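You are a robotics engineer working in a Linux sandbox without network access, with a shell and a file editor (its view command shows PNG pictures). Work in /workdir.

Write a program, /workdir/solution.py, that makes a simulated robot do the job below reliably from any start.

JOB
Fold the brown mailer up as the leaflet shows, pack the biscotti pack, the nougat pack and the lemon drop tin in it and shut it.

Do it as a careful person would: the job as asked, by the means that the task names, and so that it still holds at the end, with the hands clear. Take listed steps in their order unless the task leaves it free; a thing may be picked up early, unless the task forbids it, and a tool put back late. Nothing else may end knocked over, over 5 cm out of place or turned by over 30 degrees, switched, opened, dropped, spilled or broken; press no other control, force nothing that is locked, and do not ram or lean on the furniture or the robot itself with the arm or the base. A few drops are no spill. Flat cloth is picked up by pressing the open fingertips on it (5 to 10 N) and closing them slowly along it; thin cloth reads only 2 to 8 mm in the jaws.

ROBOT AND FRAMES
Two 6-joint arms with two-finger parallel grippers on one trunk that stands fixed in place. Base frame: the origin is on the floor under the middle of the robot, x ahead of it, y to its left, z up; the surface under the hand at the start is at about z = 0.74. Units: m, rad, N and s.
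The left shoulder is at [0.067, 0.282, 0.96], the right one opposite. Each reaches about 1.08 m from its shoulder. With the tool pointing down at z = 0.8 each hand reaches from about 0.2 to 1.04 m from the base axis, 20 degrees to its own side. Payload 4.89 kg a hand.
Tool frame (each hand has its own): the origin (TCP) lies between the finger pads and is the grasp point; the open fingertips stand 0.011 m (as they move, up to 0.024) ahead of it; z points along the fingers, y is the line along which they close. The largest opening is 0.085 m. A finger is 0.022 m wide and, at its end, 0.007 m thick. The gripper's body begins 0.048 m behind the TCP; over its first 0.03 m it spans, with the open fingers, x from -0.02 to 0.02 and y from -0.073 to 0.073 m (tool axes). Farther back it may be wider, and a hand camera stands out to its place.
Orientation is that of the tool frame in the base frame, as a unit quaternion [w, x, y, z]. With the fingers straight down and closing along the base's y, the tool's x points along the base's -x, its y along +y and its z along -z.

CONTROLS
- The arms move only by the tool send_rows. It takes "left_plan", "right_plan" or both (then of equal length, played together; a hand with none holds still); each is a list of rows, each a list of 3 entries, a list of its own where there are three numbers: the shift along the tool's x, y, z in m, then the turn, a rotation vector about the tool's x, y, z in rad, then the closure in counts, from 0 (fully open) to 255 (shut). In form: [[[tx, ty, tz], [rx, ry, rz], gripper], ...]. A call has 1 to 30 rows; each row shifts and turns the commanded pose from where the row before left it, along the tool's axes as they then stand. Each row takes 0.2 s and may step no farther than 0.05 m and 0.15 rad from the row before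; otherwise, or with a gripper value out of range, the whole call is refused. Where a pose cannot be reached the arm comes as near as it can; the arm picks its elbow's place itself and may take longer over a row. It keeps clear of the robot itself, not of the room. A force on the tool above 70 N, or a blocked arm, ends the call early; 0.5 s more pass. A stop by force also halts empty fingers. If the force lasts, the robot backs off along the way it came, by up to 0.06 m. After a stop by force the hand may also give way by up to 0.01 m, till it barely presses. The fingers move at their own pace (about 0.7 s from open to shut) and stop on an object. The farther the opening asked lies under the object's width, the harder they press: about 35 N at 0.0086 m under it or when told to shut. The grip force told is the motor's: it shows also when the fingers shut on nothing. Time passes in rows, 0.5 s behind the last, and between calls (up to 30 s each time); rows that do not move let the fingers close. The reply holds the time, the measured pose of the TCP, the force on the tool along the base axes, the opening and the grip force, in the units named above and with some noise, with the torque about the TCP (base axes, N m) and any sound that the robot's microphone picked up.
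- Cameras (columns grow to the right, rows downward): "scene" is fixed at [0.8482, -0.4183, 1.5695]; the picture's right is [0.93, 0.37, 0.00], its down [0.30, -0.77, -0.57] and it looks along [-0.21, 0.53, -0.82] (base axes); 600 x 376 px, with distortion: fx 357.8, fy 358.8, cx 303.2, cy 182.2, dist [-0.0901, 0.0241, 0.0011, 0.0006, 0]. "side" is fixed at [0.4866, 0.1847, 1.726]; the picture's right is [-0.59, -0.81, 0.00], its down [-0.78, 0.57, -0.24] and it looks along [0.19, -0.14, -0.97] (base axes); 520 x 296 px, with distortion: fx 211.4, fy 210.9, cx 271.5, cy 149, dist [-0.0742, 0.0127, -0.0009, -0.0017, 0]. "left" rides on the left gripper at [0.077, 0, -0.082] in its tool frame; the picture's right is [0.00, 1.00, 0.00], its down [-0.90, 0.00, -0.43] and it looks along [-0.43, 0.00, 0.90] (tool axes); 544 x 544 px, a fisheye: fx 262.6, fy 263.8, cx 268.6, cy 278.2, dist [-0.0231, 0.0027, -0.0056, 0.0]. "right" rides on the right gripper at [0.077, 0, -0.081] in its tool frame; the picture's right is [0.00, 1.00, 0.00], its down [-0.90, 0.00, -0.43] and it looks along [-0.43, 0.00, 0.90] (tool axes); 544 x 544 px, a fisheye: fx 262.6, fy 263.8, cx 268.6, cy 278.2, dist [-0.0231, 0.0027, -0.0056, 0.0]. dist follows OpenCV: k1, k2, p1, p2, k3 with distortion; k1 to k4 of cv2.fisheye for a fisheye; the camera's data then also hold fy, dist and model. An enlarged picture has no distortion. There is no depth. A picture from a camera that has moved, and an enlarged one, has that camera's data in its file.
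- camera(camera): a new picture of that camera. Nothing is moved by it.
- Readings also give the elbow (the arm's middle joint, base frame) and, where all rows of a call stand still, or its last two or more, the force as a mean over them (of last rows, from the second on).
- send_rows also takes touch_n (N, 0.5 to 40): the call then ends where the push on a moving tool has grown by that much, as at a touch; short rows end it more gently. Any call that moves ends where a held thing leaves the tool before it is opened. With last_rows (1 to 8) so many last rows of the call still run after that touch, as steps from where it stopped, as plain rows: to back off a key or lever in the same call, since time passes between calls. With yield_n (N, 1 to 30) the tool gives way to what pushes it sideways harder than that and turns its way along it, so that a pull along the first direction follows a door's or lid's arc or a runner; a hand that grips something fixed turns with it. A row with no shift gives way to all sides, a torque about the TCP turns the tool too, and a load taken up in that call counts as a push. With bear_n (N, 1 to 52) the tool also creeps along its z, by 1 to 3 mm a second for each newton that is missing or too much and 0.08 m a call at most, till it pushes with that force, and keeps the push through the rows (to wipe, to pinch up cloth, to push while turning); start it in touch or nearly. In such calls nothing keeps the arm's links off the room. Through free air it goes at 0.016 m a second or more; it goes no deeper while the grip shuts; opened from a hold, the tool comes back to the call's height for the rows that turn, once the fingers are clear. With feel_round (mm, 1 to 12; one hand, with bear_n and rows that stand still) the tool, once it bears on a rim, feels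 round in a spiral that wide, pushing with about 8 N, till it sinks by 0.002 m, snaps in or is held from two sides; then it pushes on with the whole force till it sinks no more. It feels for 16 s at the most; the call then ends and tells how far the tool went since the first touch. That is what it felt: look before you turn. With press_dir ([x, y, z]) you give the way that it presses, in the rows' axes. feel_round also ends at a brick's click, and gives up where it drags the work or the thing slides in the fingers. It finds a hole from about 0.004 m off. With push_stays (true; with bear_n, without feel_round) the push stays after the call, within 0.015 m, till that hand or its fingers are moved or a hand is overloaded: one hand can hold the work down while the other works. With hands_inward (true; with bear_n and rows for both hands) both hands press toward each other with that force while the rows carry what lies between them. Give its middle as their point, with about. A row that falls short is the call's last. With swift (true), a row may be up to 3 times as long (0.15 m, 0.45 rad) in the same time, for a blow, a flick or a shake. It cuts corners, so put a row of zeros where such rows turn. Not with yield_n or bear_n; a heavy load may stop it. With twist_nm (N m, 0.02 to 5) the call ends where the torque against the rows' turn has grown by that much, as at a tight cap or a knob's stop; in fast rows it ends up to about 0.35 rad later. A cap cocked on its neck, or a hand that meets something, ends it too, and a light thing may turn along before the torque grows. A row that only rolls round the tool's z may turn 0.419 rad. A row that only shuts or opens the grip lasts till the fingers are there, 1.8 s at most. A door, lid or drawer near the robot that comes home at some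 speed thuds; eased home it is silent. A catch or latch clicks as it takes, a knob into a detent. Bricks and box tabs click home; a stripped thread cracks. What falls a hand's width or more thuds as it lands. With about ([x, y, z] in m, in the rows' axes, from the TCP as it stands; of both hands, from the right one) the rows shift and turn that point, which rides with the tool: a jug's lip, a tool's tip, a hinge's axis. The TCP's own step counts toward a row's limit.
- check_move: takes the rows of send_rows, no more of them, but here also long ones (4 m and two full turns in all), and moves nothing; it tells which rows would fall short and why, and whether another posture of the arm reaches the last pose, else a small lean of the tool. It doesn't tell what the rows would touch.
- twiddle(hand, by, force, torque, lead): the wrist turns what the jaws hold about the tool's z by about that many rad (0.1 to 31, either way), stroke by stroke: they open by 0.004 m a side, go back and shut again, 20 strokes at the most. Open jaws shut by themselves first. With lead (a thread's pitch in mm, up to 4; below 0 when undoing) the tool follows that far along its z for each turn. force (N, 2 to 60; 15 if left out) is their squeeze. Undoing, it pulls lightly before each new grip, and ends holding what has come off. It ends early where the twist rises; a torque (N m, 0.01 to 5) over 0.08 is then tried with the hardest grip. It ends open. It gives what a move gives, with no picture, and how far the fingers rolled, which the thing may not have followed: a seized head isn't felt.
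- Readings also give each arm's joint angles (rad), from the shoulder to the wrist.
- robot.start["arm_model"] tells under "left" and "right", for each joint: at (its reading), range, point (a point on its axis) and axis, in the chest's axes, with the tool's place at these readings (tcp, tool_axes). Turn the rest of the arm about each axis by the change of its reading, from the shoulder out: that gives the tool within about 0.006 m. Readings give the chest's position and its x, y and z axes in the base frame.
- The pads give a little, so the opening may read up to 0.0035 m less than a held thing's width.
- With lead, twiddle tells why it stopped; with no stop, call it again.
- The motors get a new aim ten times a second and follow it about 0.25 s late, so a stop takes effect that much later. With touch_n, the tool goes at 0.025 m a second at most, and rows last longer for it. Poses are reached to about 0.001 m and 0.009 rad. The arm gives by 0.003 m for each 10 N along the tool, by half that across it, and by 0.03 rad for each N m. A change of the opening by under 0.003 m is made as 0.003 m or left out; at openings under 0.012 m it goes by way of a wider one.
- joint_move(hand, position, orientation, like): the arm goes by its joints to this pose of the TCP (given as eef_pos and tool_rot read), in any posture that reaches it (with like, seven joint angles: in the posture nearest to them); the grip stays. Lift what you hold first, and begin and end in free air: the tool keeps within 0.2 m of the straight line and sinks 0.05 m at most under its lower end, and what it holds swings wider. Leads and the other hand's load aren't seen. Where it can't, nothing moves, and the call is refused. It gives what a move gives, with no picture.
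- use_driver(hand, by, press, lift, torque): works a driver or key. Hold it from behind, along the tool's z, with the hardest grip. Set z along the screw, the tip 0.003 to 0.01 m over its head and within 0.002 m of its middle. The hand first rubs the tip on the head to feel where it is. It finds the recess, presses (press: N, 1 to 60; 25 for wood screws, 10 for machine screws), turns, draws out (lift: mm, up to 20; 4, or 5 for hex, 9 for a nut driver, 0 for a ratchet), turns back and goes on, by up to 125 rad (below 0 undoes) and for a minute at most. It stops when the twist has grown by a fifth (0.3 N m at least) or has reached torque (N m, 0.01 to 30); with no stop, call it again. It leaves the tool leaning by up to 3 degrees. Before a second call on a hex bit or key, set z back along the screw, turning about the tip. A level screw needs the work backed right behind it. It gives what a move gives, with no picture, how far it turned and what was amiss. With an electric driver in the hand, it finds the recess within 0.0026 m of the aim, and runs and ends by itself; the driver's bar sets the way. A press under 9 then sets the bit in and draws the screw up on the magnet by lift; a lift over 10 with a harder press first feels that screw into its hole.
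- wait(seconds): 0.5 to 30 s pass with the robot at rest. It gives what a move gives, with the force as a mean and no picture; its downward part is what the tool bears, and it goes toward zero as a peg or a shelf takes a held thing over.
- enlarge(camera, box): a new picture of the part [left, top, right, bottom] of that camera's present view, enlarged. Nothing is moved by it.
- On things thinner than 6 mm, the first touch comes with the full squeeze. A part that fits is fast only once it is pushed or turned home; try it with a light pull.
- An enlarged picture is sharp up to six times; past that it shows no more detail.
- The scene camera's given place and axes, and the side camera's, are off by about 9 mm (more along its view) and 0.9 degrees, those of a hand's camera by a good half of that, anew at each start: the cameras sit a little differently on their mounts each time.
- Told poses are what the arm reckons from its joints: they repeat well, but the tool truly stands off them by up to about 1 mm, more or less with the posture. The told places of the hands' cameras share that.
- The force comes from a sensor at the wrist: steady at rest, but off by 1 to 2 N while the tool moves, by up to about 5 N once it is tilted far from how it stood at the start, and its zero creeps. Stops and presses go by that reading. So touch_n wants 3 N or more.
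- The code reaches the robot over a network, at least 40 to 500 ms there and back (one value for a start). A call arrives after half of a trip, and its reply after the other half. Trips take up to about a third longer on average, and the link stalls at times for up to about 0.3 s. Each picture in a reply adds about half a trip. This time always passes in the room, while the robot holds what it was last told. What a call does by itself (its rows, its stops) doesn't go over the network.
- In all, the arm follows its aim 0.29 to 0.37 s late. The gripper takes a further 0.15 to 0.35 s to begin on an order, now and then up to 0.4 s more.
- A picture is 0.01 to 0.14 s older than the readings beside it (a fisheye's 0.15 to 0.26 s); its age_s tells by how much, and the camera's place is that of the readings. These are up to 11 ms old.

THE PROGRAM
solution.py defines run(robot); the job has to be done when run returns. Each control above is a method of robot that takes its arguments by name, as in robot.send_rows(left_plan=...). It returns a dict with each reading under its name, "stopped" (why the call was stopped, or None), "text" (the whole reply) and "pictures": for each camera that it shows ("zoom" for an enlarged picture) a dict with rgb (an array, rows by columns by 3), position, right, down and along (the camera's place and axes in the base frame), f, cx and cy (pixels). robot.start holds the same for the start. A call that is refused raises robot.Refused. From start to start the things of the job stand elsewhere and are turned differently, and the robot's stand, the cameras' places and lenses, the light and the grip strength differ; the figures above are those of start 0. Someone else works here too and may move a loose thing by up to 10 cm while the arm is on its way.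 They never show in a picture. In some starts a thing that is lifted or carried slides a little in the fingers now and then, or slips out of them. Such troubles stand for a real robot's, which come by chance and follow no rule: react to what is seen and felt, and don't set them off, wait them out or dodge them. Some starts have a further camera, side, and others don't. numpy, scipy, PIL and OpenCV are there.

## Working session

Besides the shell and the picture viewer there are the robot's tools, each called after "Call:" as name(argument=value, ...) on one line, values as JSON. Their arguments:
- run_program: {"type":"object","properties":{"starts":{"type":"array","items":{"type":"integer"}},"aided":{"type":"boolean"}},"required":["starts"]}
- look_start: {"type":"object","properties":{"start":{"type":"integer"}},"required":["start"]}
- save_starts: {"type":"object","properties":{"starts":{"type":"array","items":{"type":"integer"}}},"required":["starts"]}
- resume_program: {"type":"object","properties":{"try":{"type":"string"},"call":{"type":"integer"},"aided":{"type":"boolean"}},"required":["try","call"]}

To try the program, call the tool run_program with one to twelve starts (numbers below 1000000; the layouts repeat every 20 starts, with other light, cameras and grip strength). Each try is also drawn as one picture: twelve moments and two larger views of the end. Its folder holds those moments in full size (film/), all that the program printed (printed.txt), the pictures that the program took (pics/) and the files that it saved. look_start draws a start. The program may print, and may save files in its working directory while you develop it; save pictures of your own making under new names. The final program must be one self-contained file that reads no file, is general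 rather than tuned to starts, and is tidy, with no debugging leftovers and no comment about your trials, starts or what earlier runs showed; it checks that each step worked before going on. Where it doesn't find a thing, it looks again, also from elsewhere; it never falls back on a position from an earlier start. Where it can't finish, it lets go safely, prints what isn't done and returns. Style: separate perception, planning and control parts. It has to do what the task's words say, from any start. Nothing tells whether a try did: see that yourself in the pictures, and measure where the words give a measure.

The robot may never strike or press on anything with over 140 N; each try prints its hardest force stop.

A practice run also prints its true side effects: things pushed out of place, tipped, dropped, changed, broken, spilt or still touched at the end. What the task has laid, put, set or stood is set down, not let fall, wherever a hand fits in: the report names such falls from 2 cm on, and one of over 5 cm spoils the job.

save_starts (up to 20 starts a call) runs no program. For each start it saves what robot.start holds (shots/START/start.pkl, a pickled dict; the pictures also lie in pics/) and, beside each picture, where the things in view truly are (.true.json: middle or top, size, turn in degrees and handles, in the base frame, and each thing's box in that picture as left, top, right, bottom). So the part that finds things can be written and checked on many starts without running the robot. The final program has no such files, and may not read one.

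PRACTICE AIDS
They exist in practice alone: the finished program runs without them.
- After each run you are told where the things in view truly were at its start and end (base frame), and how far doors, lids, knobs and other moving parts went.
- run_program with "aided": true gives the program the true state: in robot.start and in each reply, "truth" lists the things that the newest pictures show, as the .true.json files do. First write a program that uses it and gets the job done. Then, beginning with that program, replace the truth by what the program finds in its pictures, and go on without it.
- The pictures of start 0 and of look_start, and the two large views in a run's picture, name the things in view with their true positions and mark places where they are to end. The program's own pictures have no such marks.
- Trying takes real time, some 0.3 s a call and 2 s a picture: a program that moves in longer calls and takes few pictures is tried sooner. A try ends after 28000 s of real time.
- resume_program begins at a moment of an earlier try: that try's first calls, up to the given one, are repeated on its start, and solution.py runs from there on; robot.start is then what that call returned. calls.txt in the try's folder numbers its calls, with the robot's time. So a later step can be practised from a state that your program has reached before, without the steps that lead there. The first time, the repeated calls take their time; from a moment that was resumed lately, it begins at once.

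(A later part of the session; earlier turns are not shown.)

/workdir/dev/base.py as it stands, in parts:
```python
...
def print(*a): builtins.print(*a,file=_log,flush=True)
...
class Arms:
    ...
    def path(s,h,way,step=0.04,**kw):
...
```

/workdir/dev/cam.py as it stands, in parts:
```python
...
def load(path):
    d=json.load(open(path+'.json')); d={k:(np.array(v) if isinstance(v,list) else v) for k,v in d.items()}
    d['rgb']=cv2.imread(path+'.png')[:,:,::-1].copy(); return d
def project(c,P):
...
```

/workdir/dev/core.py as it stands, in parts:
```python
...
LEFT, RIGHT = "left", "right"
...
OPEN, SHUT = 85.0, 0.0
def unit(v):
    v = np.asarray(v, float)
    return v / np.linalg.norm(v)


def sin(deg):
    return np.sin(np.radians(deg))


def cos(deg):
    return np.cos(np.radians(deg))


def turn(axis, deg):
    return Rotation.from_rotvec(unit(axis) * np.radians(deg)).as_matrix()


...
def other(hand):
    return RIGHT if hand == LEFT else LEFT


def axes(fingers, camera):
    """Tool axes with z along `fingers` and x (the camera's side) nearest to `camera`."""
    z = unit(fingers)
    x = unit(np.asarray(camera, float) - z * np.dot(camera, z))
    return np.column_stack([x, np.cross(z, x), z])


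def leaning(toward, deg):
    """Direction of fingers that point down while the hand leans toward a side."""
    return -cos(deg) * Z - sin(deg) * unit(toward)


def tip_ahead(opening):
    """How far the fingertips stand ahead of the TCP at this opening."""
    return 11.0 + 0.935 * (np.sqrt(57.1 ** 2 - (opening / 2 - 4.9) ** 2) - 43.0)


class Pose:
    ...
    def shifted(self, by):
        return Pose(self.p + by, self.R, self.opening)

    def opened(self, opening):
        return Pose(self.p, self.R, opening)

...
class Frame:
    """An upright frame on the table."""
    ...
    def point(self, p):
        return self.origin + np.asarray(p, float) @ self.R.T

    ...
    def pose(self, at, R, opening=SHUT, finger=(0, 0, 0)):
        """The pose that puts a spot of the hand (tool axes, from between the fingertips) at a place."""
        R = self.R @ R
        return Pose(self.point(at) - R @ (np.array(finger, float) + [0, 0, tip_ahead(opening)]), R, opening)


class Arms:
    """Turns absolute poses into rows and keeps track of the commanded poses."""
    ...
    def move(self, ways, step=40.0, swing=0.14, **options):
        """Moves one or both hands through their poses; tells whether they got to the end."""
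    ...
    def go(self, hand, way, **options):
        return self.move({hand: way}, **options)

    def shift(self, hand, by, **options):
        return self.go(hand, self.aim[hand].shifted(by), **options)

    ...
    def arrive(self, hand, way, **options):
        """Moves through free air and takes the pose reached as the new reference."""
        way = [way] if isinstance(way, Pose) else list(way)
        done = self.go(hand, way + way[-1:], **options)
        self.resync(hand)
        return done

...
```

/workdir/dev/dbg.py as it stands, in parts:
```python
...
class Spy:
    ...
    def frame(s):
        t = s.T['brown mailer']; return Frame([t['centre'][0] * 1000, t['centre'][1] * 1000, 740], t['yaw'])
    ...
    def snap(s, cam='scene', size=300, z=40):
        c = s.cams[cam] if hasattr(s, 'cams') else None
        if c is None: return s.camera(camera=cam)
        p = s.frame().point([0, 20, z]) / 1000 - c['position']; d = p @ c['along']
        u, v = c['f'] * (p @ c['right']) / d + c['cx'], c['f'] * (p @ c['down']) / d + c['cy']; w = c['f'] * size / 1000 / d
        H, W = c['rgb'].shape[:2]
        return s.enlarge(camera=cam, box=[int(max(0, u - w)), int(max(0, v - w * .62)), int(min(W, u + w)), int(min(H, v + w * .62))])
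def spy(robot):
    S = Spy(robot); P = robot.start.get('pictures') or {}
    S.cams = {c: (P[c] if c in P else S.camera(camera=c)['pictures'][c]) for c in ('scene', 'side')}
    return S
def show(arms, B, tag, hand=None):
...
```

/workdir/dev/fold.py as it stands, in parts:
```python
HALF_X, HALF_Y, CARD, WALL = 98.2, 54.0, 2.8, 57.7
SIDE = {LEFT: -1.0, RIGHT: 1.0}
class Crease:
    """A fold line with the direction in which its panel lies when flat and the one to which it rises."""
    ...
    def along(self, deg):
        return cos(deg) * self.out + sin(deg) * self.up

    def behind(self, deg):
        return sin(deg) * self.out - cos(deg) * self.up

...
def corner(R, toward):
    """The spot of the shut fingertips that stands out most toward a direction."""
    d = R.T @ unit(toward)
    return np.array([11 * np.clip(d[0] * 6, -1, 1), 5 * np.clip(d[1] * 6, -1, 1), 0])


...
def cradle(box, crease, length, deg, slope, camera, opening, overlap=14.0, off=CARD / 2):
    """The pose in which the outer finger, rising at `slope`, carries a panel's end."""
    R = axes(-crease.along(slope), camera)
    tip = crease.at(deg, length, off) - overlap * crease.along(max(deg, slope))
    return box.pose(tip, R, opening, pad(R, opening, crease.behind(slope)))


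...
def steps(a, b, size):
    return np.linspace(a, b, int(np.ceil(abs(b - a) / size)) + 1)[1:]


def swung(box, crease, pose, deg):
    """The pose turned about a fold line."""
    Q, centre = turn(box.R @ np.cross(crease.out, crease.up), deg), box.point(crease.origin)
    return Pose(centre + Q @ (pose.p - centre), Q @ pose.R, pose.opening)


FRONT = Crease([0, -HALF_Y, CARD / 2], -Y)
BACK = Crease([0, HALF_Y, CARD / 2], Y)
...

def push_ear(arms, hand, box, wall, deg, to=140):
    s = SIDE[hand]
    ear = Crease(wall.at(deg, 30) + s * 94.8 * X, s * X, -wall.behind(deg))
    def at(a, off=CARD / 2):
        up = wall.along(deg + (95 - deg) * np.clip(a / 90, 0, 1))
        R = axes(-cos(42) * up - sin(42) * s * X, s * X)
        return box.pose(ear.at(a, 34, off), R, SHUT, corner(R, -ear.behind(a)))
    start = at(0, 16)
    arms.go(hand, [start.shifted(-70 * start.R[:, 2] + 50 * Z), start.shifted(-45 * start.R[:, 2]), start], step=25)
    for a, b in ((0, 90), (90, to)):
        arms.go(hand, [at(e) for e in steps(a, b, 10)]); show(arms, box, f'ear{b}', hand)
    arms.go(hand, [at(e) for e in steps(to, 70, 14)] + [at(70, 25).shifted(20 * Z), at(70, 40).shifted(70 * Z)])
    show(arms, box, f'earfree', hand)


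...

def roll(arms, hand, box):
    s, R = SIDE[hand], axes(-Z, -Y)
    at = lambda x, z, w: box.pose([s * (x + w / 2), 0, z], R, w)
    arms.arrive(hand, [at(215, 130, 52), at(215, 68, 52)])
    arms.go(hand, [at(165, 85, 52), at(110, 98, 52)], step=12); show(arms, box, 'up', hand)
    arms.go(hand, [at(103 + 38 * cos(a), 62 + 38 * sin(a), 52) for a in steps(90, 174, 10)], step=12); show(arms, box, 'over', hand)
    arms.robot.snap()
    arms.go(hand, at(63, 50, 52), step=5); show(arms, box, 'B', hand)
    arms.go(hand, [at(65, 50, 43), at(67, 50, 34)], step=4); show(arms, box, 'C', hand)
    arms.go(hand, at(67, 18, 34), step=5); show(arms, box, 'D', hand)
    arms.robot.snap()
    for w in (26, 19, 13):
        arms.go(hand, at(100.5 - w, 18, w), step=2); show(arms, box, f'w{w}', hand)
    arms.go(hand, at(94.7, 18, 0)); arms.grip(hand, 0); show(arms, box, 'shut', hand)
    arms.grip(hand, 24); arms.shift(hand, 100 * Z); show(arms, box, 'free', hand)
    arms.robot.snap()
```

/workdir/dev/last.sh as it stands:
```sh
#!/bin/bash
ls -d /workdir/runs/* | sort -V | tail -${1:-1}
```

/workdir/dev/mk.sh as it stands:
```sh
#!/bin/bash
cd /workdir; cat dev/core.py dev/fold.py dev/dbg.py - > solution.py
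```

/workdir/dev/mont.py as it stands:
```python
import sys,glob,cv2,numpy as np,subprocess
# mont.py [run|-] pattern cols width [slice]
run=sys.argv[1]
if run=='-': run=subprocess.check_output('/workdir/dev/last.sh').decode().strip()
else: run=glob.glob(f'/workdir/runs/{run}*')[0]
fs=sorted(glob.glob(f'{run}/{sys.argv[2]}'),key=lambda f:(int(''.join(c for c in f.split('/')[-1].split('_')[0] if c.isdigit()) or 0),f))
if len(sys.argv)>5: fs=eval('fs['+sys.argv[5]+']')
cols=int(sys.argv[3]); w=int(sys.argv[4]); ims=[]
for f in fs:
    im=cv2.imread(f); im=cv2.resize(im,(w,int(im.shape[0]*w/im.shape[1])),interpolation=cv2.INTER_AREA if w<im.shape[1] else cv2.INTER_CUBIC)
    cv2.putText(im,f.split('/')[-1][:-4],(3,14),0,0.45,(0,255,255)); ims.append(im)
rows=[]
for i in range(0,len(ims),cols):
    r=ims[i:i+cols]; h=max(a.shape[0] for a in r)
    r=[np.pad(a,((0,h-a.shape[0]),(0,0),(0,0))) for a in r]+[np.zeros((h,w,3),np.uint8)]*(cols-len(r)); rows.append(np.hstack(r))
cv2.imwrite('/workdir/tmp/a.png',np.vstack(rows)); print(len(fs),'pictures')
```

```bash
cd /workdir; tail -2 runs/019_start18/calls.txt | cut -c1-100; cat $(dev/last.sh)/log.txt; python3 dev/mont.py - 'pics/*zoom.png' 2 600 -4:
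```

```text
83 159.6 s send_rows
84 159.7 s enlarge
  7 grip       L[-50.7 -54.5  37.7] w3 F[-0.2 -0.4  0.2] RF[-1.   0.1 -0.4] box[0. 0.] 0 tilt1 | b=67 f=89
  9 ear90      R[104.7 -21.2  24.6] w0 F[ 1.   0.2 -2.1] LF[-0.9  0.2  0.2] box[-1.  1.] 0 | b=67 f=89 RfE=89
 10 ear140     R[ 78.1 -27.   24.1] w0 F[ 1.8  1.4 -1.8] LF[-1.4 -1.   0.6] box[-1.  0.] 0 | b=67 f=89 RfE=139
 11 earfree    R[152.2 -42.   94.5] w0 F[-0.1  1.1 -1.2] LF[-0.  -0.5  0.1] box[0. 0.] 0 | b=67 f=89 RfE=70
 13 ear90      R[104.8  33.6  35.1] w0 F[ 1.7  1.9 -1.3] LF[-1.1 -1.1 -0.1] box[-1.  0.] 0 | b=78 f=90 RbE=89 RfE=70
 14 ear140     R[78.8 38.8 30.6] w0 F[ 5.6  0.9 -1.6] LF[-4.8 -0.6 -0.1] box[-6.  4.] 4 tilt1 | b=77 f=90 RbE=122 RfE=70 RlidW=2
 15 earfree    R[151.8  52.6  99.3] w0 F[-0.1  1.2 -1.9] LF[-0.5 -0.1  0. ] box[-1.  0.] 0 | b=66 f=89 RbE=62 RfE=70
 19 under      R[191.1   0.6  19.4] w45 F[ 1.4  1.1 -1.6] LF[-0.9 -0.8 -0.3] box[-1.  2.] 0 tilt21 | b=64 f=69 RbE=61 RfE=70
 20 down       R[190.8   0.5  19.2] w45 F[ 0.4  0.5 -1.7] LF[-0.5  0.4  1.1] box[0. 1.] 0 tilt1 | b=64 f=89 RbE=61 RfE=70 Rin=2 Rout=5 Rtop=2
 21 side35     R[169.4   0.3  62.8] w45 F[ 1.4  0.8 -2.5] LF[-1.3 -0.8  2.5] box[0. 1.] 0 tilt1 | b=64 f=88 RbE=61 RfE=71 Rin=14 Rout=16 Rtop=20
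 22 side70     R[119.    0.1  93.2] w45 F[ 0.   0.5 -0.4] LF[-0.1  0.   0.2] box[-1.  0.] 0 tilt1 | b=64 f=89 RbE=61 RfE=70 Rout=2 Rtop=24
 23 side90     R[ 77.6   0.5 101.5] w45 F[-0.7  0.2 -0.8] LF[ 0.1 -0.3  0.1] box[0. 0.] 0 tilt1 | b=64 f=89 RbE=61 RfE=70 Rout=2
 24 side104    R[53.   0.7 97.6] w45 F[-0.8  0.5  0. ] LF[-0.1 -0.3  0.3] box[0. 0.] 0 tilt1 | b=64 f=89 RbE=61 RfE=70 Rout=2
 25 sidefree   R[164.2   0.1 132.6] w45 F[-0.2  0.5 -1.2] LF[-0.  -0.2  0.2] box[0. 0.] 0 tilt1 | b=64 f=89 RbE=61 RfE=70 Rtop=24
 27 up         R[136.2   0.4  98.9] w53 F[-0.7 -0.1 -0.6] LF[ 0.2 -0.   0.2] box[0. 0.] 0 tilt1 | b=64 f=89 RbE=61 RfE=70 Rout=2 Rtop=24
 28 over       R[91. -0. 67.] w53 F[-0.4  0.4  0. ] LF[-0.  -0.2  0.4] box[0. 0.] 0 tilt1 | b=64 f=89 RbE=61 RfE=70 Rout=2 Rtop=24
 30 B          R[89.   0.1 50.9] w53 F[-0.5 -0.3  0.2] LF[ 0.1 -0.   0.3] box[0. 0.] 0 tilt1 | b=64 f=89 RbE=61 RfE=70 Rout=2 Rtop=24
 31 C          R[84.   0.5 50.8] w34 F[-0.4  0.  -1. ] LF[ 0.1 -0.3  0.3] box[0. 0.] 0 tilt1 | b=64 f=89 RbE=61 RfE=70 Rout=2 Rtop=24
 32 D          R[84.2  0.2 18.7] w34 F[-0.5  0.3 -0.6] LF[ 0.2 -0.4  0.3] box[0. 0.] 0 tilt1 | b=64 f=89 RbE=61 RfE=69 Rout=2 Rtop=24
 34 w26        R[87.5  0.2 18. ] w26 F[-0.9 -0.2 -0.2] LF[-0.1 -0.3  0.2] box[0. 0.] 0 tilt1 | b=64 f=89 RbE=61 RfE=68 Rout=2 Rtop=24
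 35 w19        R[90.9  0.4 18.5] w19 F[-0.4  0.  -0.4] LF[0.  0.  0.1] box[0. 0.] 0 tilt1 | b=64 f=89 RbE=61 RfE=68 Rout=2 Rtop=24
 36 w13        R[94.   0.5 18. ] w13 F[-0.9  0.3 -1. ] LF[ 0.3 -0.1  0.1] box[0. 0.] 0 tilt1 | b=64 f=89 RbE=61 RfE=68 Rout=2 Rtop=24
 38 shut       R[94.1  0.5 18.2] w0 F[-0.9  0.1 -0.7] LF[ 0.1 -0.2  0.1] box[0. 0.] 0 tilt1 | b=64 f=89 RbE=61 RfE=68 Rout=2 Rtop=24
 40 free       R[ 94.6  -0.2 118.3] w24 F[-0.7 -0.4 -0.9] LF[0.  0.1 0. ] box[0. 0.] 0 tilt1 | b=64 f=89 RbE=61 RfE=64 Rout=2
4 pictures
```

View /workdir/tmp/a.png

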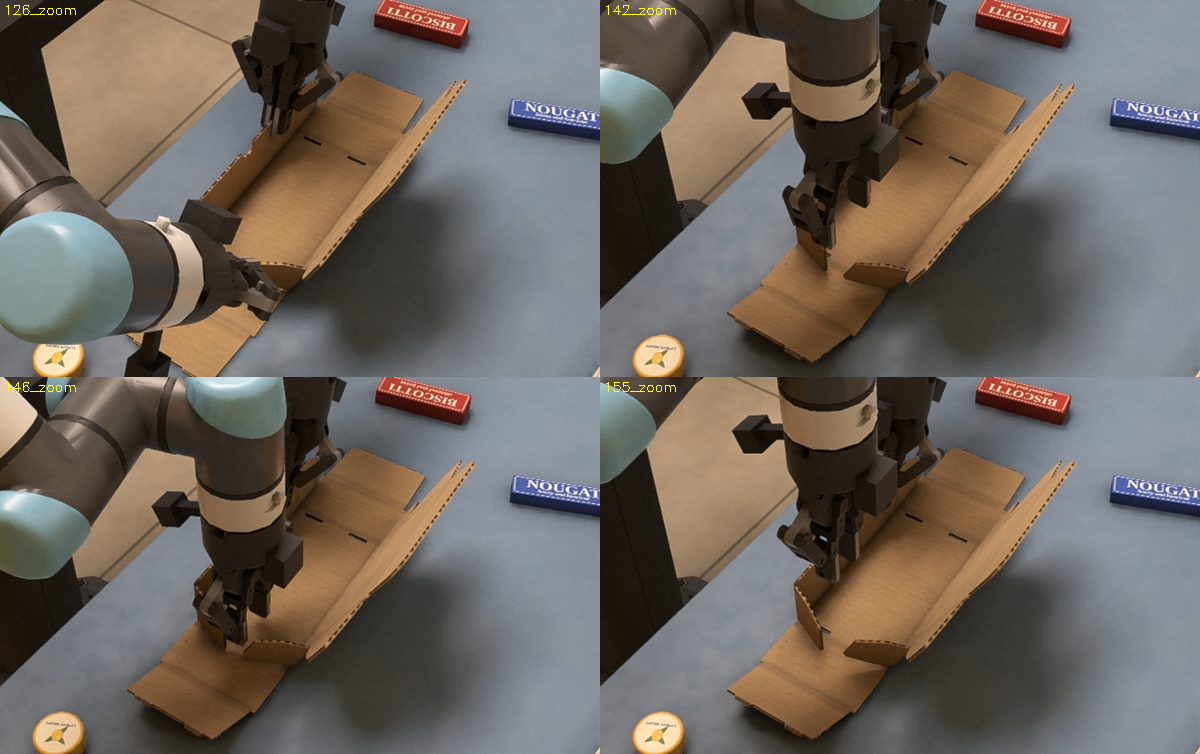

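```bash
cd /workdir
grep -n . runs/020_start18/calls.txt | sed -n '98,106p' | cut -c1-80
```

```text
98:98 186.2 s send_rows
99:99 188.5 s send_rows
100:100 188.5 s enlarge
101:101 191.7 s send_rows
102:102 193.0 s send_rows
103:103 194.5 s send_rows
104:104 196.0 s send_rows
105:105 198.0 s send_rows
106:106 200.1 s send_rows
```

```bash
cd /workdir; python3 - <<'E'
s=open('dev/fold.py').read()
a=s.index('def push_ear('); b=s.index('def roll(')
s=s[:a]+'''def push_ear(arms, hand, box, wall, deg, to=145):
    s = SIDE[hand]
    def at(a, off=CARD / 2):
        k = np.clip(a / 100, 0, 1)
        tilt = deg + (90 - deg) * k
        ear = Crease(wall.at(tilt, 34) + s * 94.8 * X, s * X, -wall.behind(tilt))
        lean = 42 - 17 * k
        R = axes(-cos(lean) * wall.along(deg + (108 - deg) * k) - sin(lean) * s * X, s * X)
        return box.pose(ear.at(a, 36, off), R, SHUT, corner(R, -ear.behind(a)))
    start = at(0, 18)
    arms.go(hand, [start.shifted(-70 * start.R[:, 2] + 50 * Z), start.shifted(-45 * start.R[:, 2]), start], step=25)
    for a, b in ((0, 90), (90, to)):
        arms.go(hand, [at(e) for e in steps(a, b, 10)]); show(arms, box, f'ear{b}', hand)
    arms.go(hand, [at(e) for e in steps(to, 70, 14)] + [at(70, 25).shifted(20 * Z), at(70, 40).shifted(70 * Z)])
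    show(arms, box, f'earfree', hand)


def lid_grip(box, hand, deg=90, opening=SHUT):
    s = SIDE[hand]
    upright = box.pose(BACK.at(90, 142) + s * 56 * X, axes(leaning(s * X, 45), s * X))
    return swung(box, BACK, upright, deg - 90).opened(opening)


def grip_lid(arms, hand, box, deg):
    g = lid_grip(box, hand, deg, OPEN)
    arms.arrive(hand, [g.shifted(-110 * g.R[:, 2]), g.shifted(-50 * g.R[:, 2])])
    arms.go(hand, g, step=15); arms.grip(hand, SHUT)
    arms.go(hand, [lid_grip(box, hand, d) for d in steps(deg - 0.01, 90, 4)] + [lid_grip(box, hand).shifted(-1.0 * Z)])


def withdraw(arms, hand, opening=40, by=110):
    arms.grip(hand, opening); arms.shift(hand, -by * arms.aim[hand].R[:, 2])


def side_crease(hand):
    return Crease([SIDE[hand] * HALF_X, 0, CARD / 2], SIDE[hand] * X)


def raise_side(arms, hand, box):
    side, holder = side_crease(hand), other(hand)
    def grip(deg, slope, opening=SHUT):
        root = side.at(deg, 58) + 7 * side.along((deg + slope) / 2)
        return box.pose(root + 28 * side.along(slope), axes(-side.along(slope), -Y)).opened(opening)
    low, g = cradle(box, side, 121.3, 11.5, 45, -Y, 40, 25), arms.aim[holder]
    out = box.R @ side.out
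    arms.move({holder: g.shifted(46 * Z), hand: low.shifted(45 * out + 70 * Z)}, step=25)
    arms.arrive(hand, low.shifted(45 * out)); arms.go(hand, low, step=10); show(arms, box, 'under', hand)
    arms.go(holder, g, step=12); show(arms, box, 'down', hand)
    arms.go(hand, grip(13, 45, 40), step=5); show(arms, box, 'ready', hand)
    arms.grip(hand, SHUT); show(arms, box, 'pinched', hand)
    for a, b in ((13, 40), (40, 70), (70, 92)):
        arms.go(hand, [grip(d, np.interp(d, [13, 92], [45, 95])) for d in steps(a, b, 5)]); show(arms, box, f'side{b}', hand)
    arms.robot.snap()
    arms.go(hand, [grip(d, d + 3) for d in steps(92, 62, 7)])
    withdraw(arms, hand, 50, 60); show(arms, box, f'sidefree', hand)


'''+s[b:].replace("s, R = SIDE[hand], axes(-Z, -Y)","s, R = SIDE[hand], axes(leaning(-Y, 10), -Y)")
open('dev/fold.py','w').write(s)
E
dev/mk.sh <<'E'
def run(robot):
    S = spy(robot); A = Arms(S); B = S.frame()
    grip_lid(A, LEFT, B, 69); B = S.frame(); show(A, B, 'grip', LEFT)
    push_ear(A, RIGHT, B, FRONT, 81)
    push_ear(A, RIGHT, B, BACK, 88); S.snap()
    raise_side(A, RIGHT, B)
    roll(A, RIGHT, B)
E
```

```text
(no output)
```

Call:
resume_program(try="runs/019_start18", call=84, aided=true)

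```text
start 18: the program ran to its end; ended at 234 s after 44 calls; force stops 0; side effects: treat box lid is still touched; treat box flap is still touched; picture: runs/021_start18/film.png
truly, at the start (base frame, m): brown mailer middle [0.635, -0.072, 0.741], turned -94.0 degrees; biscotti pack middle [0.548, 0.277, 0.751], turned -170.0 degrees; brown mailer inside top [0.639, -0.072, 0.743], turned -94.0 degrees; nougat pack middle [0.763, 0.211, 0.749], turned 21.0 degrees; lemon drop tin middle [0.506, -0.341, 0.75], turned -153.0 degrees; brown mailer left inner wall middle [0.648, 0.119, 0.741], turned to 0.0 degrees (shut 90.0, open 0.0); brown mailer left wall top middle [0.646, 0.088, 0.741], turned to 0.0 degrees (shut 90.0, open 0.0); brown mailer right front ear middle [0.545, -0.185, 0.741], turned to -0.0 degrees (shut 90.0, open 0.0); brown mailer left front ear middle [0.561, 0.052, 0.741], turned to -0.0 degrees (shut 90.0, open 0.0); brown mailer left outer wall middle [0.643, 0.055, 0.741], turned to -0.0 degrees (shut 90.0, open 0.0); brown mailer right outer wall middle [0.626, -0.199, 0.741], turned to -0.0 degrees (shut 90.0, open 0.0); brown mailer right wall top middle [0.624, -0.231, 0.741], turned to 0.0 degrees (shut 90.0, open 0.0); brown mailer front wall middle [0.552, -0.066, 0.741], turned to 0.0 degrees (shut 90.0, open 0.0); brown mailer right inner wall middle [0.622, -0.263, 0.741], turned to 0.0 degrees (shut 90.0, open 0.0); brown mailer left back ear middle [0.724, 0.041, 0.741], turned to 0.0 degrees (shut 90.0, open 0.0); brown mailer right back ear middle [0.708, -0.196, 0.741], turned to 0.0 degrees (shut 90.0, open 0.0)
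truly, at the end (base frame, m): brown mailer middle [0.57, -0.046, 0.747], turned -89.0 degrees; biscotti pack middle [0.548, 0.277, 0.751], turned -170.0 degrees; brown mailer inside top [0.574, -0.046, 0.749], turned -89.0 degrees; nougat pack middle [0.763, 0.211, 0.749], turned 21.0 degrees; lemon drop tin middle [0.506, -0.341, 0.75], turned -153.0 degrees; brown mailer right lid wing middle [0.615, -0.152, 0.852], turned to 48.5 degrees (shut 90.0, open 0.0); brown mailer left lid wing middle [0.627, 0.057, 0.864], turned to 0.0 degrees (shut 90.0, open 0.0); brown mailer right inner wall middle [0.572, -0.182, 0.812], turned to -36.0 degrees (shut 90.0, open 0.0); brown mailer tuck flap middle [0.628, -0.055, 0.935], turned to 0.3 degrees (shut 90.0, open 0.0); brown mailer lid middle [0.629, -0.051, 0.857], turned to 7.2 degrees (shut 90.0, open 0.0); brown mailer right wall top middle [0.573, -0.186, 0.781], turned to 90.0 degrees (shut 90.0, open 0.0); brown mailer right front ear middle [0.53, -0.149, 0.775], turned to 75.1 degrees (shut 90.0, open 0.0); brown mailer right back ear middle [0.606, -0.146, 0.771], turned to 79.0 degrees (shut 90.0, open 0.0); brown mailer right outer wall middle [0.572, -0.166, 0.76], turned to 42.6 degrees (shut 90.0, open 0.0); brown mailer left back ear middle [0.625, 0.072, 0.781], turned to -1.1 degrees (shut 90.0, open 0.0); brown mailer back wall middle [0.627, -0.046, 0.776], turned to 83.8 degrees (shut 90.0, open 0.0)
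truly, parts that move: brown mailer left inner wall turns from 90 (shut) to 0 (open) degrees: 0 at the start, 0 to 0 on the way, -0 at the end; brown mailer left wall top turns from 90 (shut) to 0 (open) degrees: 0 at the start, 0 to 0 on the way, 0 at the end; brown mailer right front ear turns from 90 (shut) to 0 (open) degrees: -0 at the start, -1.3 to 131.5 on the way, 75.1 at the end; brown mailer left front ear turns from 90 (shut) to 0 (open) degrees: -0 at the start, -1.3 to -0 on the way, -1.3 at the end; brown mailer left outer wall turns from 90 (shut) to 0 (open) degrees: -0 at the start, -0 to 0.2 on the way, 0.2 at the end; brown mailer right outer wall turns from 90 (shut) to 0 (open) degrees: -0 at the start, -0 to 90 on the way, 42.6 at the end; brown mailer right wall top turns from 90 (shut) to 0 (open) degrees: 0 at the start, 0 to 160.3 on the way, 90 at the end; brown mailer front wall turns from 90 (shut) to 0 (open) degrees: 0 at the start, 0 to 89.8 on the way, 70.1 at the end
```

```bash
cd /workdir; cat $(dev/last.sh)/log.txt; python3 dev/mont.py - 'pics/*zoom.png' 2 600 -4:
```

```text
  6 grip       L[-55.2  57.2 142.8] w3 F[-0.1 -0.4  1.2] RF[-0.8 -0.1 -0.5] box[0. 0.] 0 | b=87 f=81 lid=3
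  8 ear90      R[106.3 -20.1  31.6] w0 F[ 1.1  0.6 -0.5] LF[ 0.5 -0.2  3.4] box[-1.  2.] 0 | f=90 lid=2 RfE=89
  9 ear145     R[ 81.  -29.5  28.7] w0 F[18.9 -4.8 -0.7] LF[-19.4   5.2   5.6] box[-8.  3.] 3 tilt1 | b=83 f=74 lid=7 RfE=132 RlidW=36
 10 earfree    R[154.1 -41.9 102.3] w0 F[-0.5  1.3 -1. ] LF[ 0.2 -0.6  3.1] box[-0. -2.] 0 | b=86 lid=4 RfE=75 RlidW=18
 12 ear90      R[107.   19.6  31.4] w0 F[ 4.4 -0.3 -1.3] LF[-4.3 -0.   3.1] box[-2. -1.] 0 | b=86 lid=4 RbE=86 RfE=75 RlidW=31
 13 ear145     R[76.  27.9 29.9] w0 F[ 2.3 -3.1 -0.7] LF[-2.9  1.8  2.1] box[-1.  3.] 1 | b=87 f=70 lid=3 RbE=135 RfE=75 RlidW=98
 14 earfree    R[153.7  39.9 102.4] w0 F[-0.2  0.4 -1.7] LF[-0.6 -0.4  2.5] box[0. 1.] 0 | b=88 lid=2 RbE=68 RfE=75 RlidW=48
 18 under      R[185.5  -0.5  20.8] w40 F[ 1.5  1.  -2.6] LF[-1.1 -0.8 -0.1] box[-3.  7.] 0 tilt23 | b=66 RbE=68 RfE=75 RlidW=48 Rout=3
 19 down       R[185.3  -0.6  20.8] w40 F[ 1.1  0.7 -2.8] LF[-0.2 -0.4  1.5] box[-1.  1.] 0 | b=88 lid=2 RbE=68 RfE=75 Rin=3 RlidW=48 Rout=8 Rtop=4
 20 ready      R[181.9  -0.8  39.1] w40 F[ 1.5  0.4 -2.8] LF[-0.6 -0.4  1.2] box[-1.  1.] 0 | b=88 lid=2 RbE=68 RfE=75 Rin=6 RlidW=48 Rout=13 Rtop=7
 21 pinched    R[180.4  -0.8  38. ] w3 F[ 0.7  0.5 -1.9] LF[-0.5 -0.4  0.9] box[-1.  1.] 0 | b=87 lid=3 RbE=68 RfE=75 Rin=16 RlidW=48 Rout=14 Rtop=15
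 22 side40     R[160.2  -0.8  69.4] w3 F[ 0.7 -0.5 -2.1] LF[-0.2  0.2  1.2] box[-1.  0.] 1 | b=86 lid=4 RbE=81 RfE=75 Rin=12 RlidW=48 Rout=40 Rtop=10
 23 side70     R[124.3  -0.8  90.8] w3 F[ 0.3 -0.1 -1.9] LF[-0.7 -0.3  1. ] box[-1.  1.] 0 | b=87 lid=3 RbE=87 RfE=81 Rin=6 RlidW=48 Rout=69 Rtop=5
 24 side92     R[93.7 -0.9 95. ] w3 F[ 2.1 -1.9 -0.5] LF[-3.2  0.7  1.3] box[-2.  0.] 0 | b=86 lid=4 RbE=90 RfE=90 Rin=3 RlidW=86 Rout=90 Rtop=2
 28 sidefree   R[166.9  -0.2 141.4] w50 F[-0.4  0.8 -0.6] LF[-0.1 -0.5  1.6] box[-1.  0.] 0 | b=87 lid=2 RbE=82 RfE=75 Rin=3 RlidW=48 Rout=41
 30 up         R[136.1   0.9 100.3] w56 F[1.7 1.  3.1] LF[-2.8 -0.2  2.1] box[-2.  0.] 0 | b=87 lid=3 RbE=87 RfE=80 Rin=12 RlidW=53 Rout=69 Rtop=11
 31 over       R[91.1  1.6 68. ] w52 F[0.3 1.5 2.5] LF[-1.2 -1.2  1.8] box[-1. -2.] 0 | b=86 f=70 lid=3 RbE=87 RfE=82 Rin=10 RlidW=60 Rout=72 Rtop=9
 33 B          R[93.3  1.5 62.4] w56 F[10.8 -1.5 27.5] LF[-2.5 -1.2  1.9] box[-2. -3.] 0 | b=86 f=70 lid=4 RbE=86 RfE=79 Rin=9 RlidW=59 Rout=66 Rtop=22
 34 C          R[85.5  2.2 65.7] w36 F[ 4.9  1.1 35.9] LF[-2.9 -1.   1.9] box[-2. -3.] 0 | b=86 f=70 lid=4 RbE=88 RfE=87 Rin=-3 RlidW=77 Rout=84 Rtop=12
 35 D          R[95.1  1.  36.9] w42 F[31.2 -9.6 41. ] LF[-14.9   3.8  14.4] box[-19.  10.] -6 tilt3 | b=90 f=70 lid=6 RbE=86 RfE=75 Rin=-64 RlidW=80 Rout=41 Rtop=158
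  STOP 37 stopped in row 2 (right hand): the held thing left the tool; the commanded pose is now the measured one
 37 w26        R[97.5  2.  39. ] w34 F[ 3.3 -1.4 11.4] LF[-4.1  0.7  5.9] box[-21.   6.] -4 tilt4 | b=88 f=70 lid=5 RbE=83 RfE=75 Rin=-56 RlidW=81 Rout=42 Rtop=147
 38 w19        R[98.4  1.7 33.6] w36 F[25.2 -5.5 40.8] LF[-5.1  1.6  7.3] box[-22.   6.] -4 tilt4 | b=88 f=70 lid=5 RbE=82 RfE=75 Rin=-61 RlidW=73 Rout=36 Rtop=160
 39 w13        R[98.3  1.7 33.1] w36 F[19.7 -4.5 39.8] LF[-5.4  0.9  8. ] box[-23.   6.] -4 tilt4 | b=88 f=70 lid=5 RbE=82 RfE=75 Rin=-60 RlidW=71 Rout=35 Rtop=160
 41 shut       R[98.3  2.1 32.7] w36 F[17.  -5.4 39.9] LF[-5.5  1.   8.5] box[-23.   6.] -4 tilt4 | b=88 f=70 lid=6 RbE=81 RfE=75 Rin=-59 RlidW=70 Rout=34 Rtop=160
  STOP 43 stopped in row 3 (right hand): the held thing left the tool; the commanded pose is now the measured one
 43 free       R[ 95.7  -0.1 110.8] w22 F[-0.2 -0.6 -1.3] LF[-0.8 -1.1  2.8] box[-16.  -0.] -1 tilt3 | b=84 lid=7 RbE=79 RfE=75 Rin=-36 RlidW=49 Rout=43 Rtop=90
4 pictures
```

View /workdir/tmp/a.png

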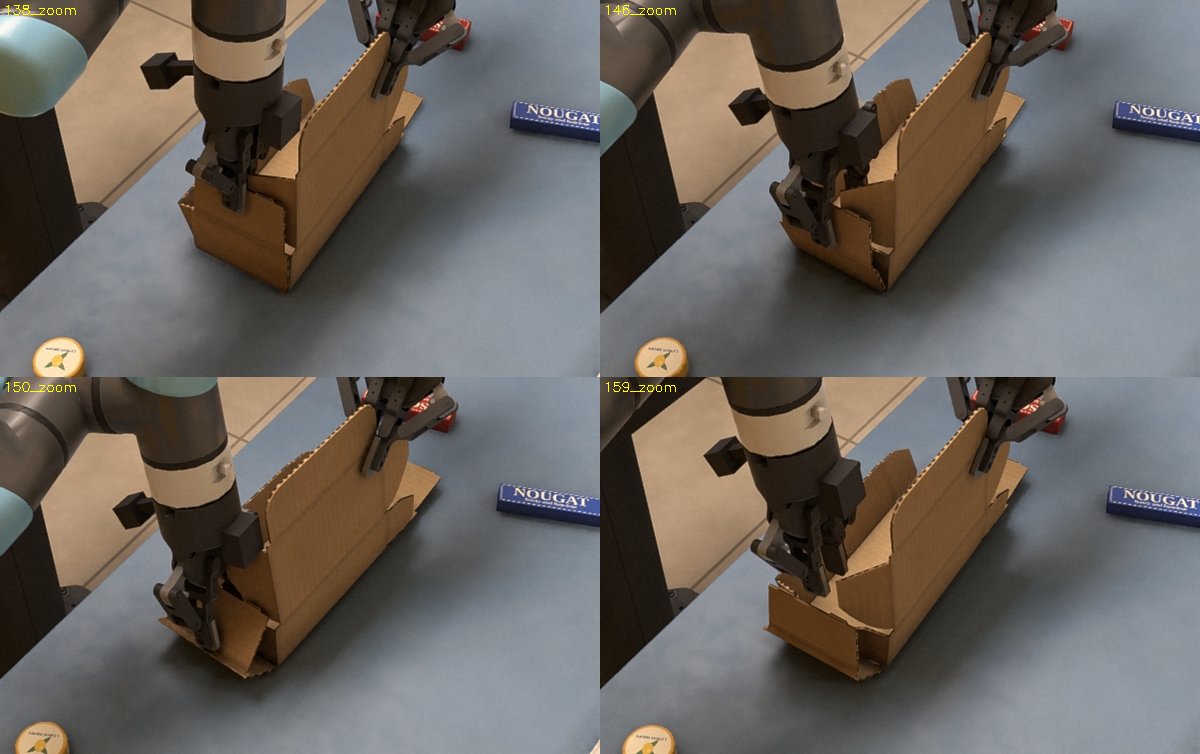

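```bash
cd /workdir
cat > dev/geom.py <<'E'
"""offline clearance model (dev only)"""
import numpy as np, cv2
exec(open('/workdir/dev/core.py').read())
def _box(c,h,R=np.eye(3)): return ('b',np.array(c,float),np.array(h,float),R)
def _link(a,b,hx,t,sg):
    a=np.array([0,sg*a[0],a[1]]);b=np.array([0,sg*b[0],b[1]]);z=unit(b-a)
    return _box((a+b)/2,[hx,t,np.linalg.norm(b-a)/2+t*.7],np.column_stack([X,np.cross(z,X),z]))
def hand_parts(w):
    T=tip_ahead(w); P={}; a=np.degrees(np.arcsin(37.6/57.1)-np.arcsin((w/2-4.9)/57.1))
    K=(30.6+31.5*cos(a)+4.1*sin(a), -138.4+54.9+31.5*sin(a)-4.1*cos(a))
    for sg,n in ((1,'+'),(-1,'-')):
        P['tip'+n]=_box([0,sg*(w/2+3.5),T-19],[11,3.5,19])
        P['fing'+n]=_link((w/2+6,T-34),(w/2+25,T-51),8,5.5,sg)
        P['inner'+n]=_link((w/2+7.8,T-45),(12.7,-77),19,5.5,sg)
        P['outer'+n]=_link((w/2+25,T-51),K,13.5,5.5,sg)
        P['knuck'+n]=_link(K,(30.6,-83.5),10,6,sg)
    P['palm']=_box([0,0,-66],[19,22,18]); P['body']=('c',np.array([0,0,-135.]),np.array([38,57.]),np.eye(3))
    P['wrist']=('c',np.array([0,0,-240.]),np.array([42,50.]),np.eye(3))
    P['plug']=_box([-48,0,-112],[15,17,19]); P['cam']=_box([82,0,-95],[14,14,14],turn(Y,-25.5)); P['stalk']=_box([58,0,-118],[22,5,6],turn(Y,-25))
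    return P
def sdf(part,pts):
    k,c,h,R=part; q=(pts-c)@R
    d=np.abs(q)-h if k=='b' else np.stack([np.hypot(q[:,0],q[:,1])-h[0],np.abs(q[:,2])-h[1]],1)
    return np.linalg.norm(np.maximum(d,0),axis=1)+np.minimum(d.max(1),0)
def surf(part,n=6):
    k,c,h,R=part
    if k=='c': return np.array([[h[0]*cos(a),h[0]*sin(a),z] for a in range(0,360,20) for z in np.linspace(-h[1],h[1],n)])+c
    g=np.stack(np.meshgrid(*[np.linspace(-1,1,3)]*3),-1).reshape(-1,3); return (g*h)@R.T+c
def _fill(poly,res=2.5):
    poly=np.array(poly,np.float32); lo,hi=poly.min(0),poly.max(0)
    g=[(u,v) for u in np.arange(lo[0],hi[0],res*1.6) for v in np.arange(lo[1],hi[1],res*1.6) if cv2.pointPolygonTest(poly,(float(u),float(v)),False)>=0]
    for a,b in zip(poly,np.roll(poly,-1,0)): g+=[tuple(a+(b-a)*t) for t in np.linspace(0,1,int(np.linalg.norm(b-a)/res)+2)]
    return np.array(g)
rect=lambda u1,v0,v1:[(0,v0),(u1,v0),(u1,v1),(0,v1)]
SH={k:_fill(p) for k,p in dict(base=[(-98,-54),(98,-54),(98,54),(-98,54)],wall=rect(57.7,-94.8,94.8),ear=[(0,3),(0,56),(26,54),(50,40),(50,5)],out=rect(58,-54,54),top=rect(7,-52,52),inn=[(0,-50),(56.3,-48),(59.3,-38),(59.3,38),(56.3,48),(0,50)],lid=rect(104.7,-86.9,86.9),wing=[(0,2),(15,7),(33,23),(49,48),(49,80),(0,98)],tuck=[(0,-82),(33,-82),(46,-76),(51,-62),(51,62),(46,76),(33,82),(0,82)]).items()}
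def card(**A):
    g=lambda k:A.get(k,A.get(k[1:],0) if k[0] in 'LR' else 0); o={}; h=1.4*Z
    put=lambda n,s,O,U,V:o.__setitem__(n,O+SH[s][:,:1]*U+SH[s][:,1:]*V)
    put('base','base',h,X,Y)
    for n,out in (('f',-Y),('b',Y)):
        t=g(n); U=cos(t)*out+sin(t)*Z; N=-sin(t)*out+cos(t)*Z; O=54*out+h; put(n,'wall',O,U,X)
        for sn,s in (('L',-1),('R',1)):
            e=g(sn+n+'E'); put(sn+n+'E','ear',O+s*94.8*X,cos(e)*s*X+sin(e)*N,U)
    t+=g('lid'); O=O+57.7*U; U=cos(t)*Y+sin(t)*Z; N=-sin(t)*Y+cos(t)*Z; put('lid','lid',O,U,X)
    for sn,s in (('L',-1),('R',1)):
        e=g(sn+'W'); put(sn+'W','wing',O+s*86.9*X,cos(e)*s*X+sin(e)*N,U)
    t+=g('tuck'); put('tuck','tuck',O+104.7*U,cos(t)*Y+sin(t)*Z,X)
    for sn,s in (('L',-1),('R',1)):
        O=s*98.2*X+h; t=0
        for n,sh,L in (('out','out',58),('top','top',7),('in','inn',0)):
            t+=g(sn+n); U=cos(t)*s*X+sin(t)*Z; put(sn+n,sh,O,U,Y); O=O+L*U
    return o
def clear(pose,C,lim=8,skip=()):
    """pairs nearer than lim (mm, to the card's face)"""
    res=[]; parts=hand_parts(pose.opening)
    for n,pts in C.items():
        q=(pts-pose.p)@pose.R
        for k,p in parts.items():
            if any(k.startswith(a) and n==b for a,b in skip): continue
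            d=sdf(p,q).min()-1.4
            if d<lim: res.append((round(d,1),k,n))
    for k,p in parts.items():
        d=(surf(p)@pose.R.T+pose.p)[:,2].min()
        if d<lim: res.append((round(d,1),k,'table'))
    return sorted(res)
def apart(a,b):
    A=hand_parts(a.opening);B=hand_parts(b.opening)
    return min((round(sdf(p,(surf(q)@b.R.T+b.p-a.p)@a.R).min()),k,l) for k,p in A.items() for l,q in B.items())
def fmt(r,n=4): return ' '.join(f'{k}/{p}:{d:.0f}' for d,k,p in r[:n])
E
cat > tmp/ov.py <<'E'
import sys; sys.path.insert(0,'/workdir/dev')
from geom import *; import cam
c=cam.load('/workdir/runs/021_start18/pics/138_zoom'); im=cv2.resize(c['rgb'][:,:,::-1],None,fx=2.5,fy=2.5,interpolation=cv2.INTER_CUBIC)
B=Frame([574,-61,740],-88)
ax=axes(-(cos(95)*X+sin(95)*Z),-Y)
poses=[B.pose([93.7,-.9,95],ax,3),B.pose([-55,57,142],axes(leaning(-X,45),-X),3)]
off=np.array([0,0]) 
pts=cam.project(c,B.point(np.array([[98,54,0],[98,-54,0],[82,57,164]]))/1000); print(pts*2.5)
for p in pts*2.5: cv2.circle(im,tuple(p.astype(int)),4,(0,0,255),-1)
for P in poses:
    for k,part in hand_parts(3).items():
        uv=cam.project(c,(surf(part)@P.R.T+P.p)/1000)*2.5
        cv2.polylines(im,[cv2.convexHull(uv.astype(np.int32))],True,(0,255,0),1)
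cv2.imwrite('/workdir/tmp/a.png',im[:800,250:1250])
E
python3 tmp/ov.py
```

```text
[[697.14937487 741.84594593]
 [470.20940608 623.44196478]
 [730.40927989 433.304379  ]]
```

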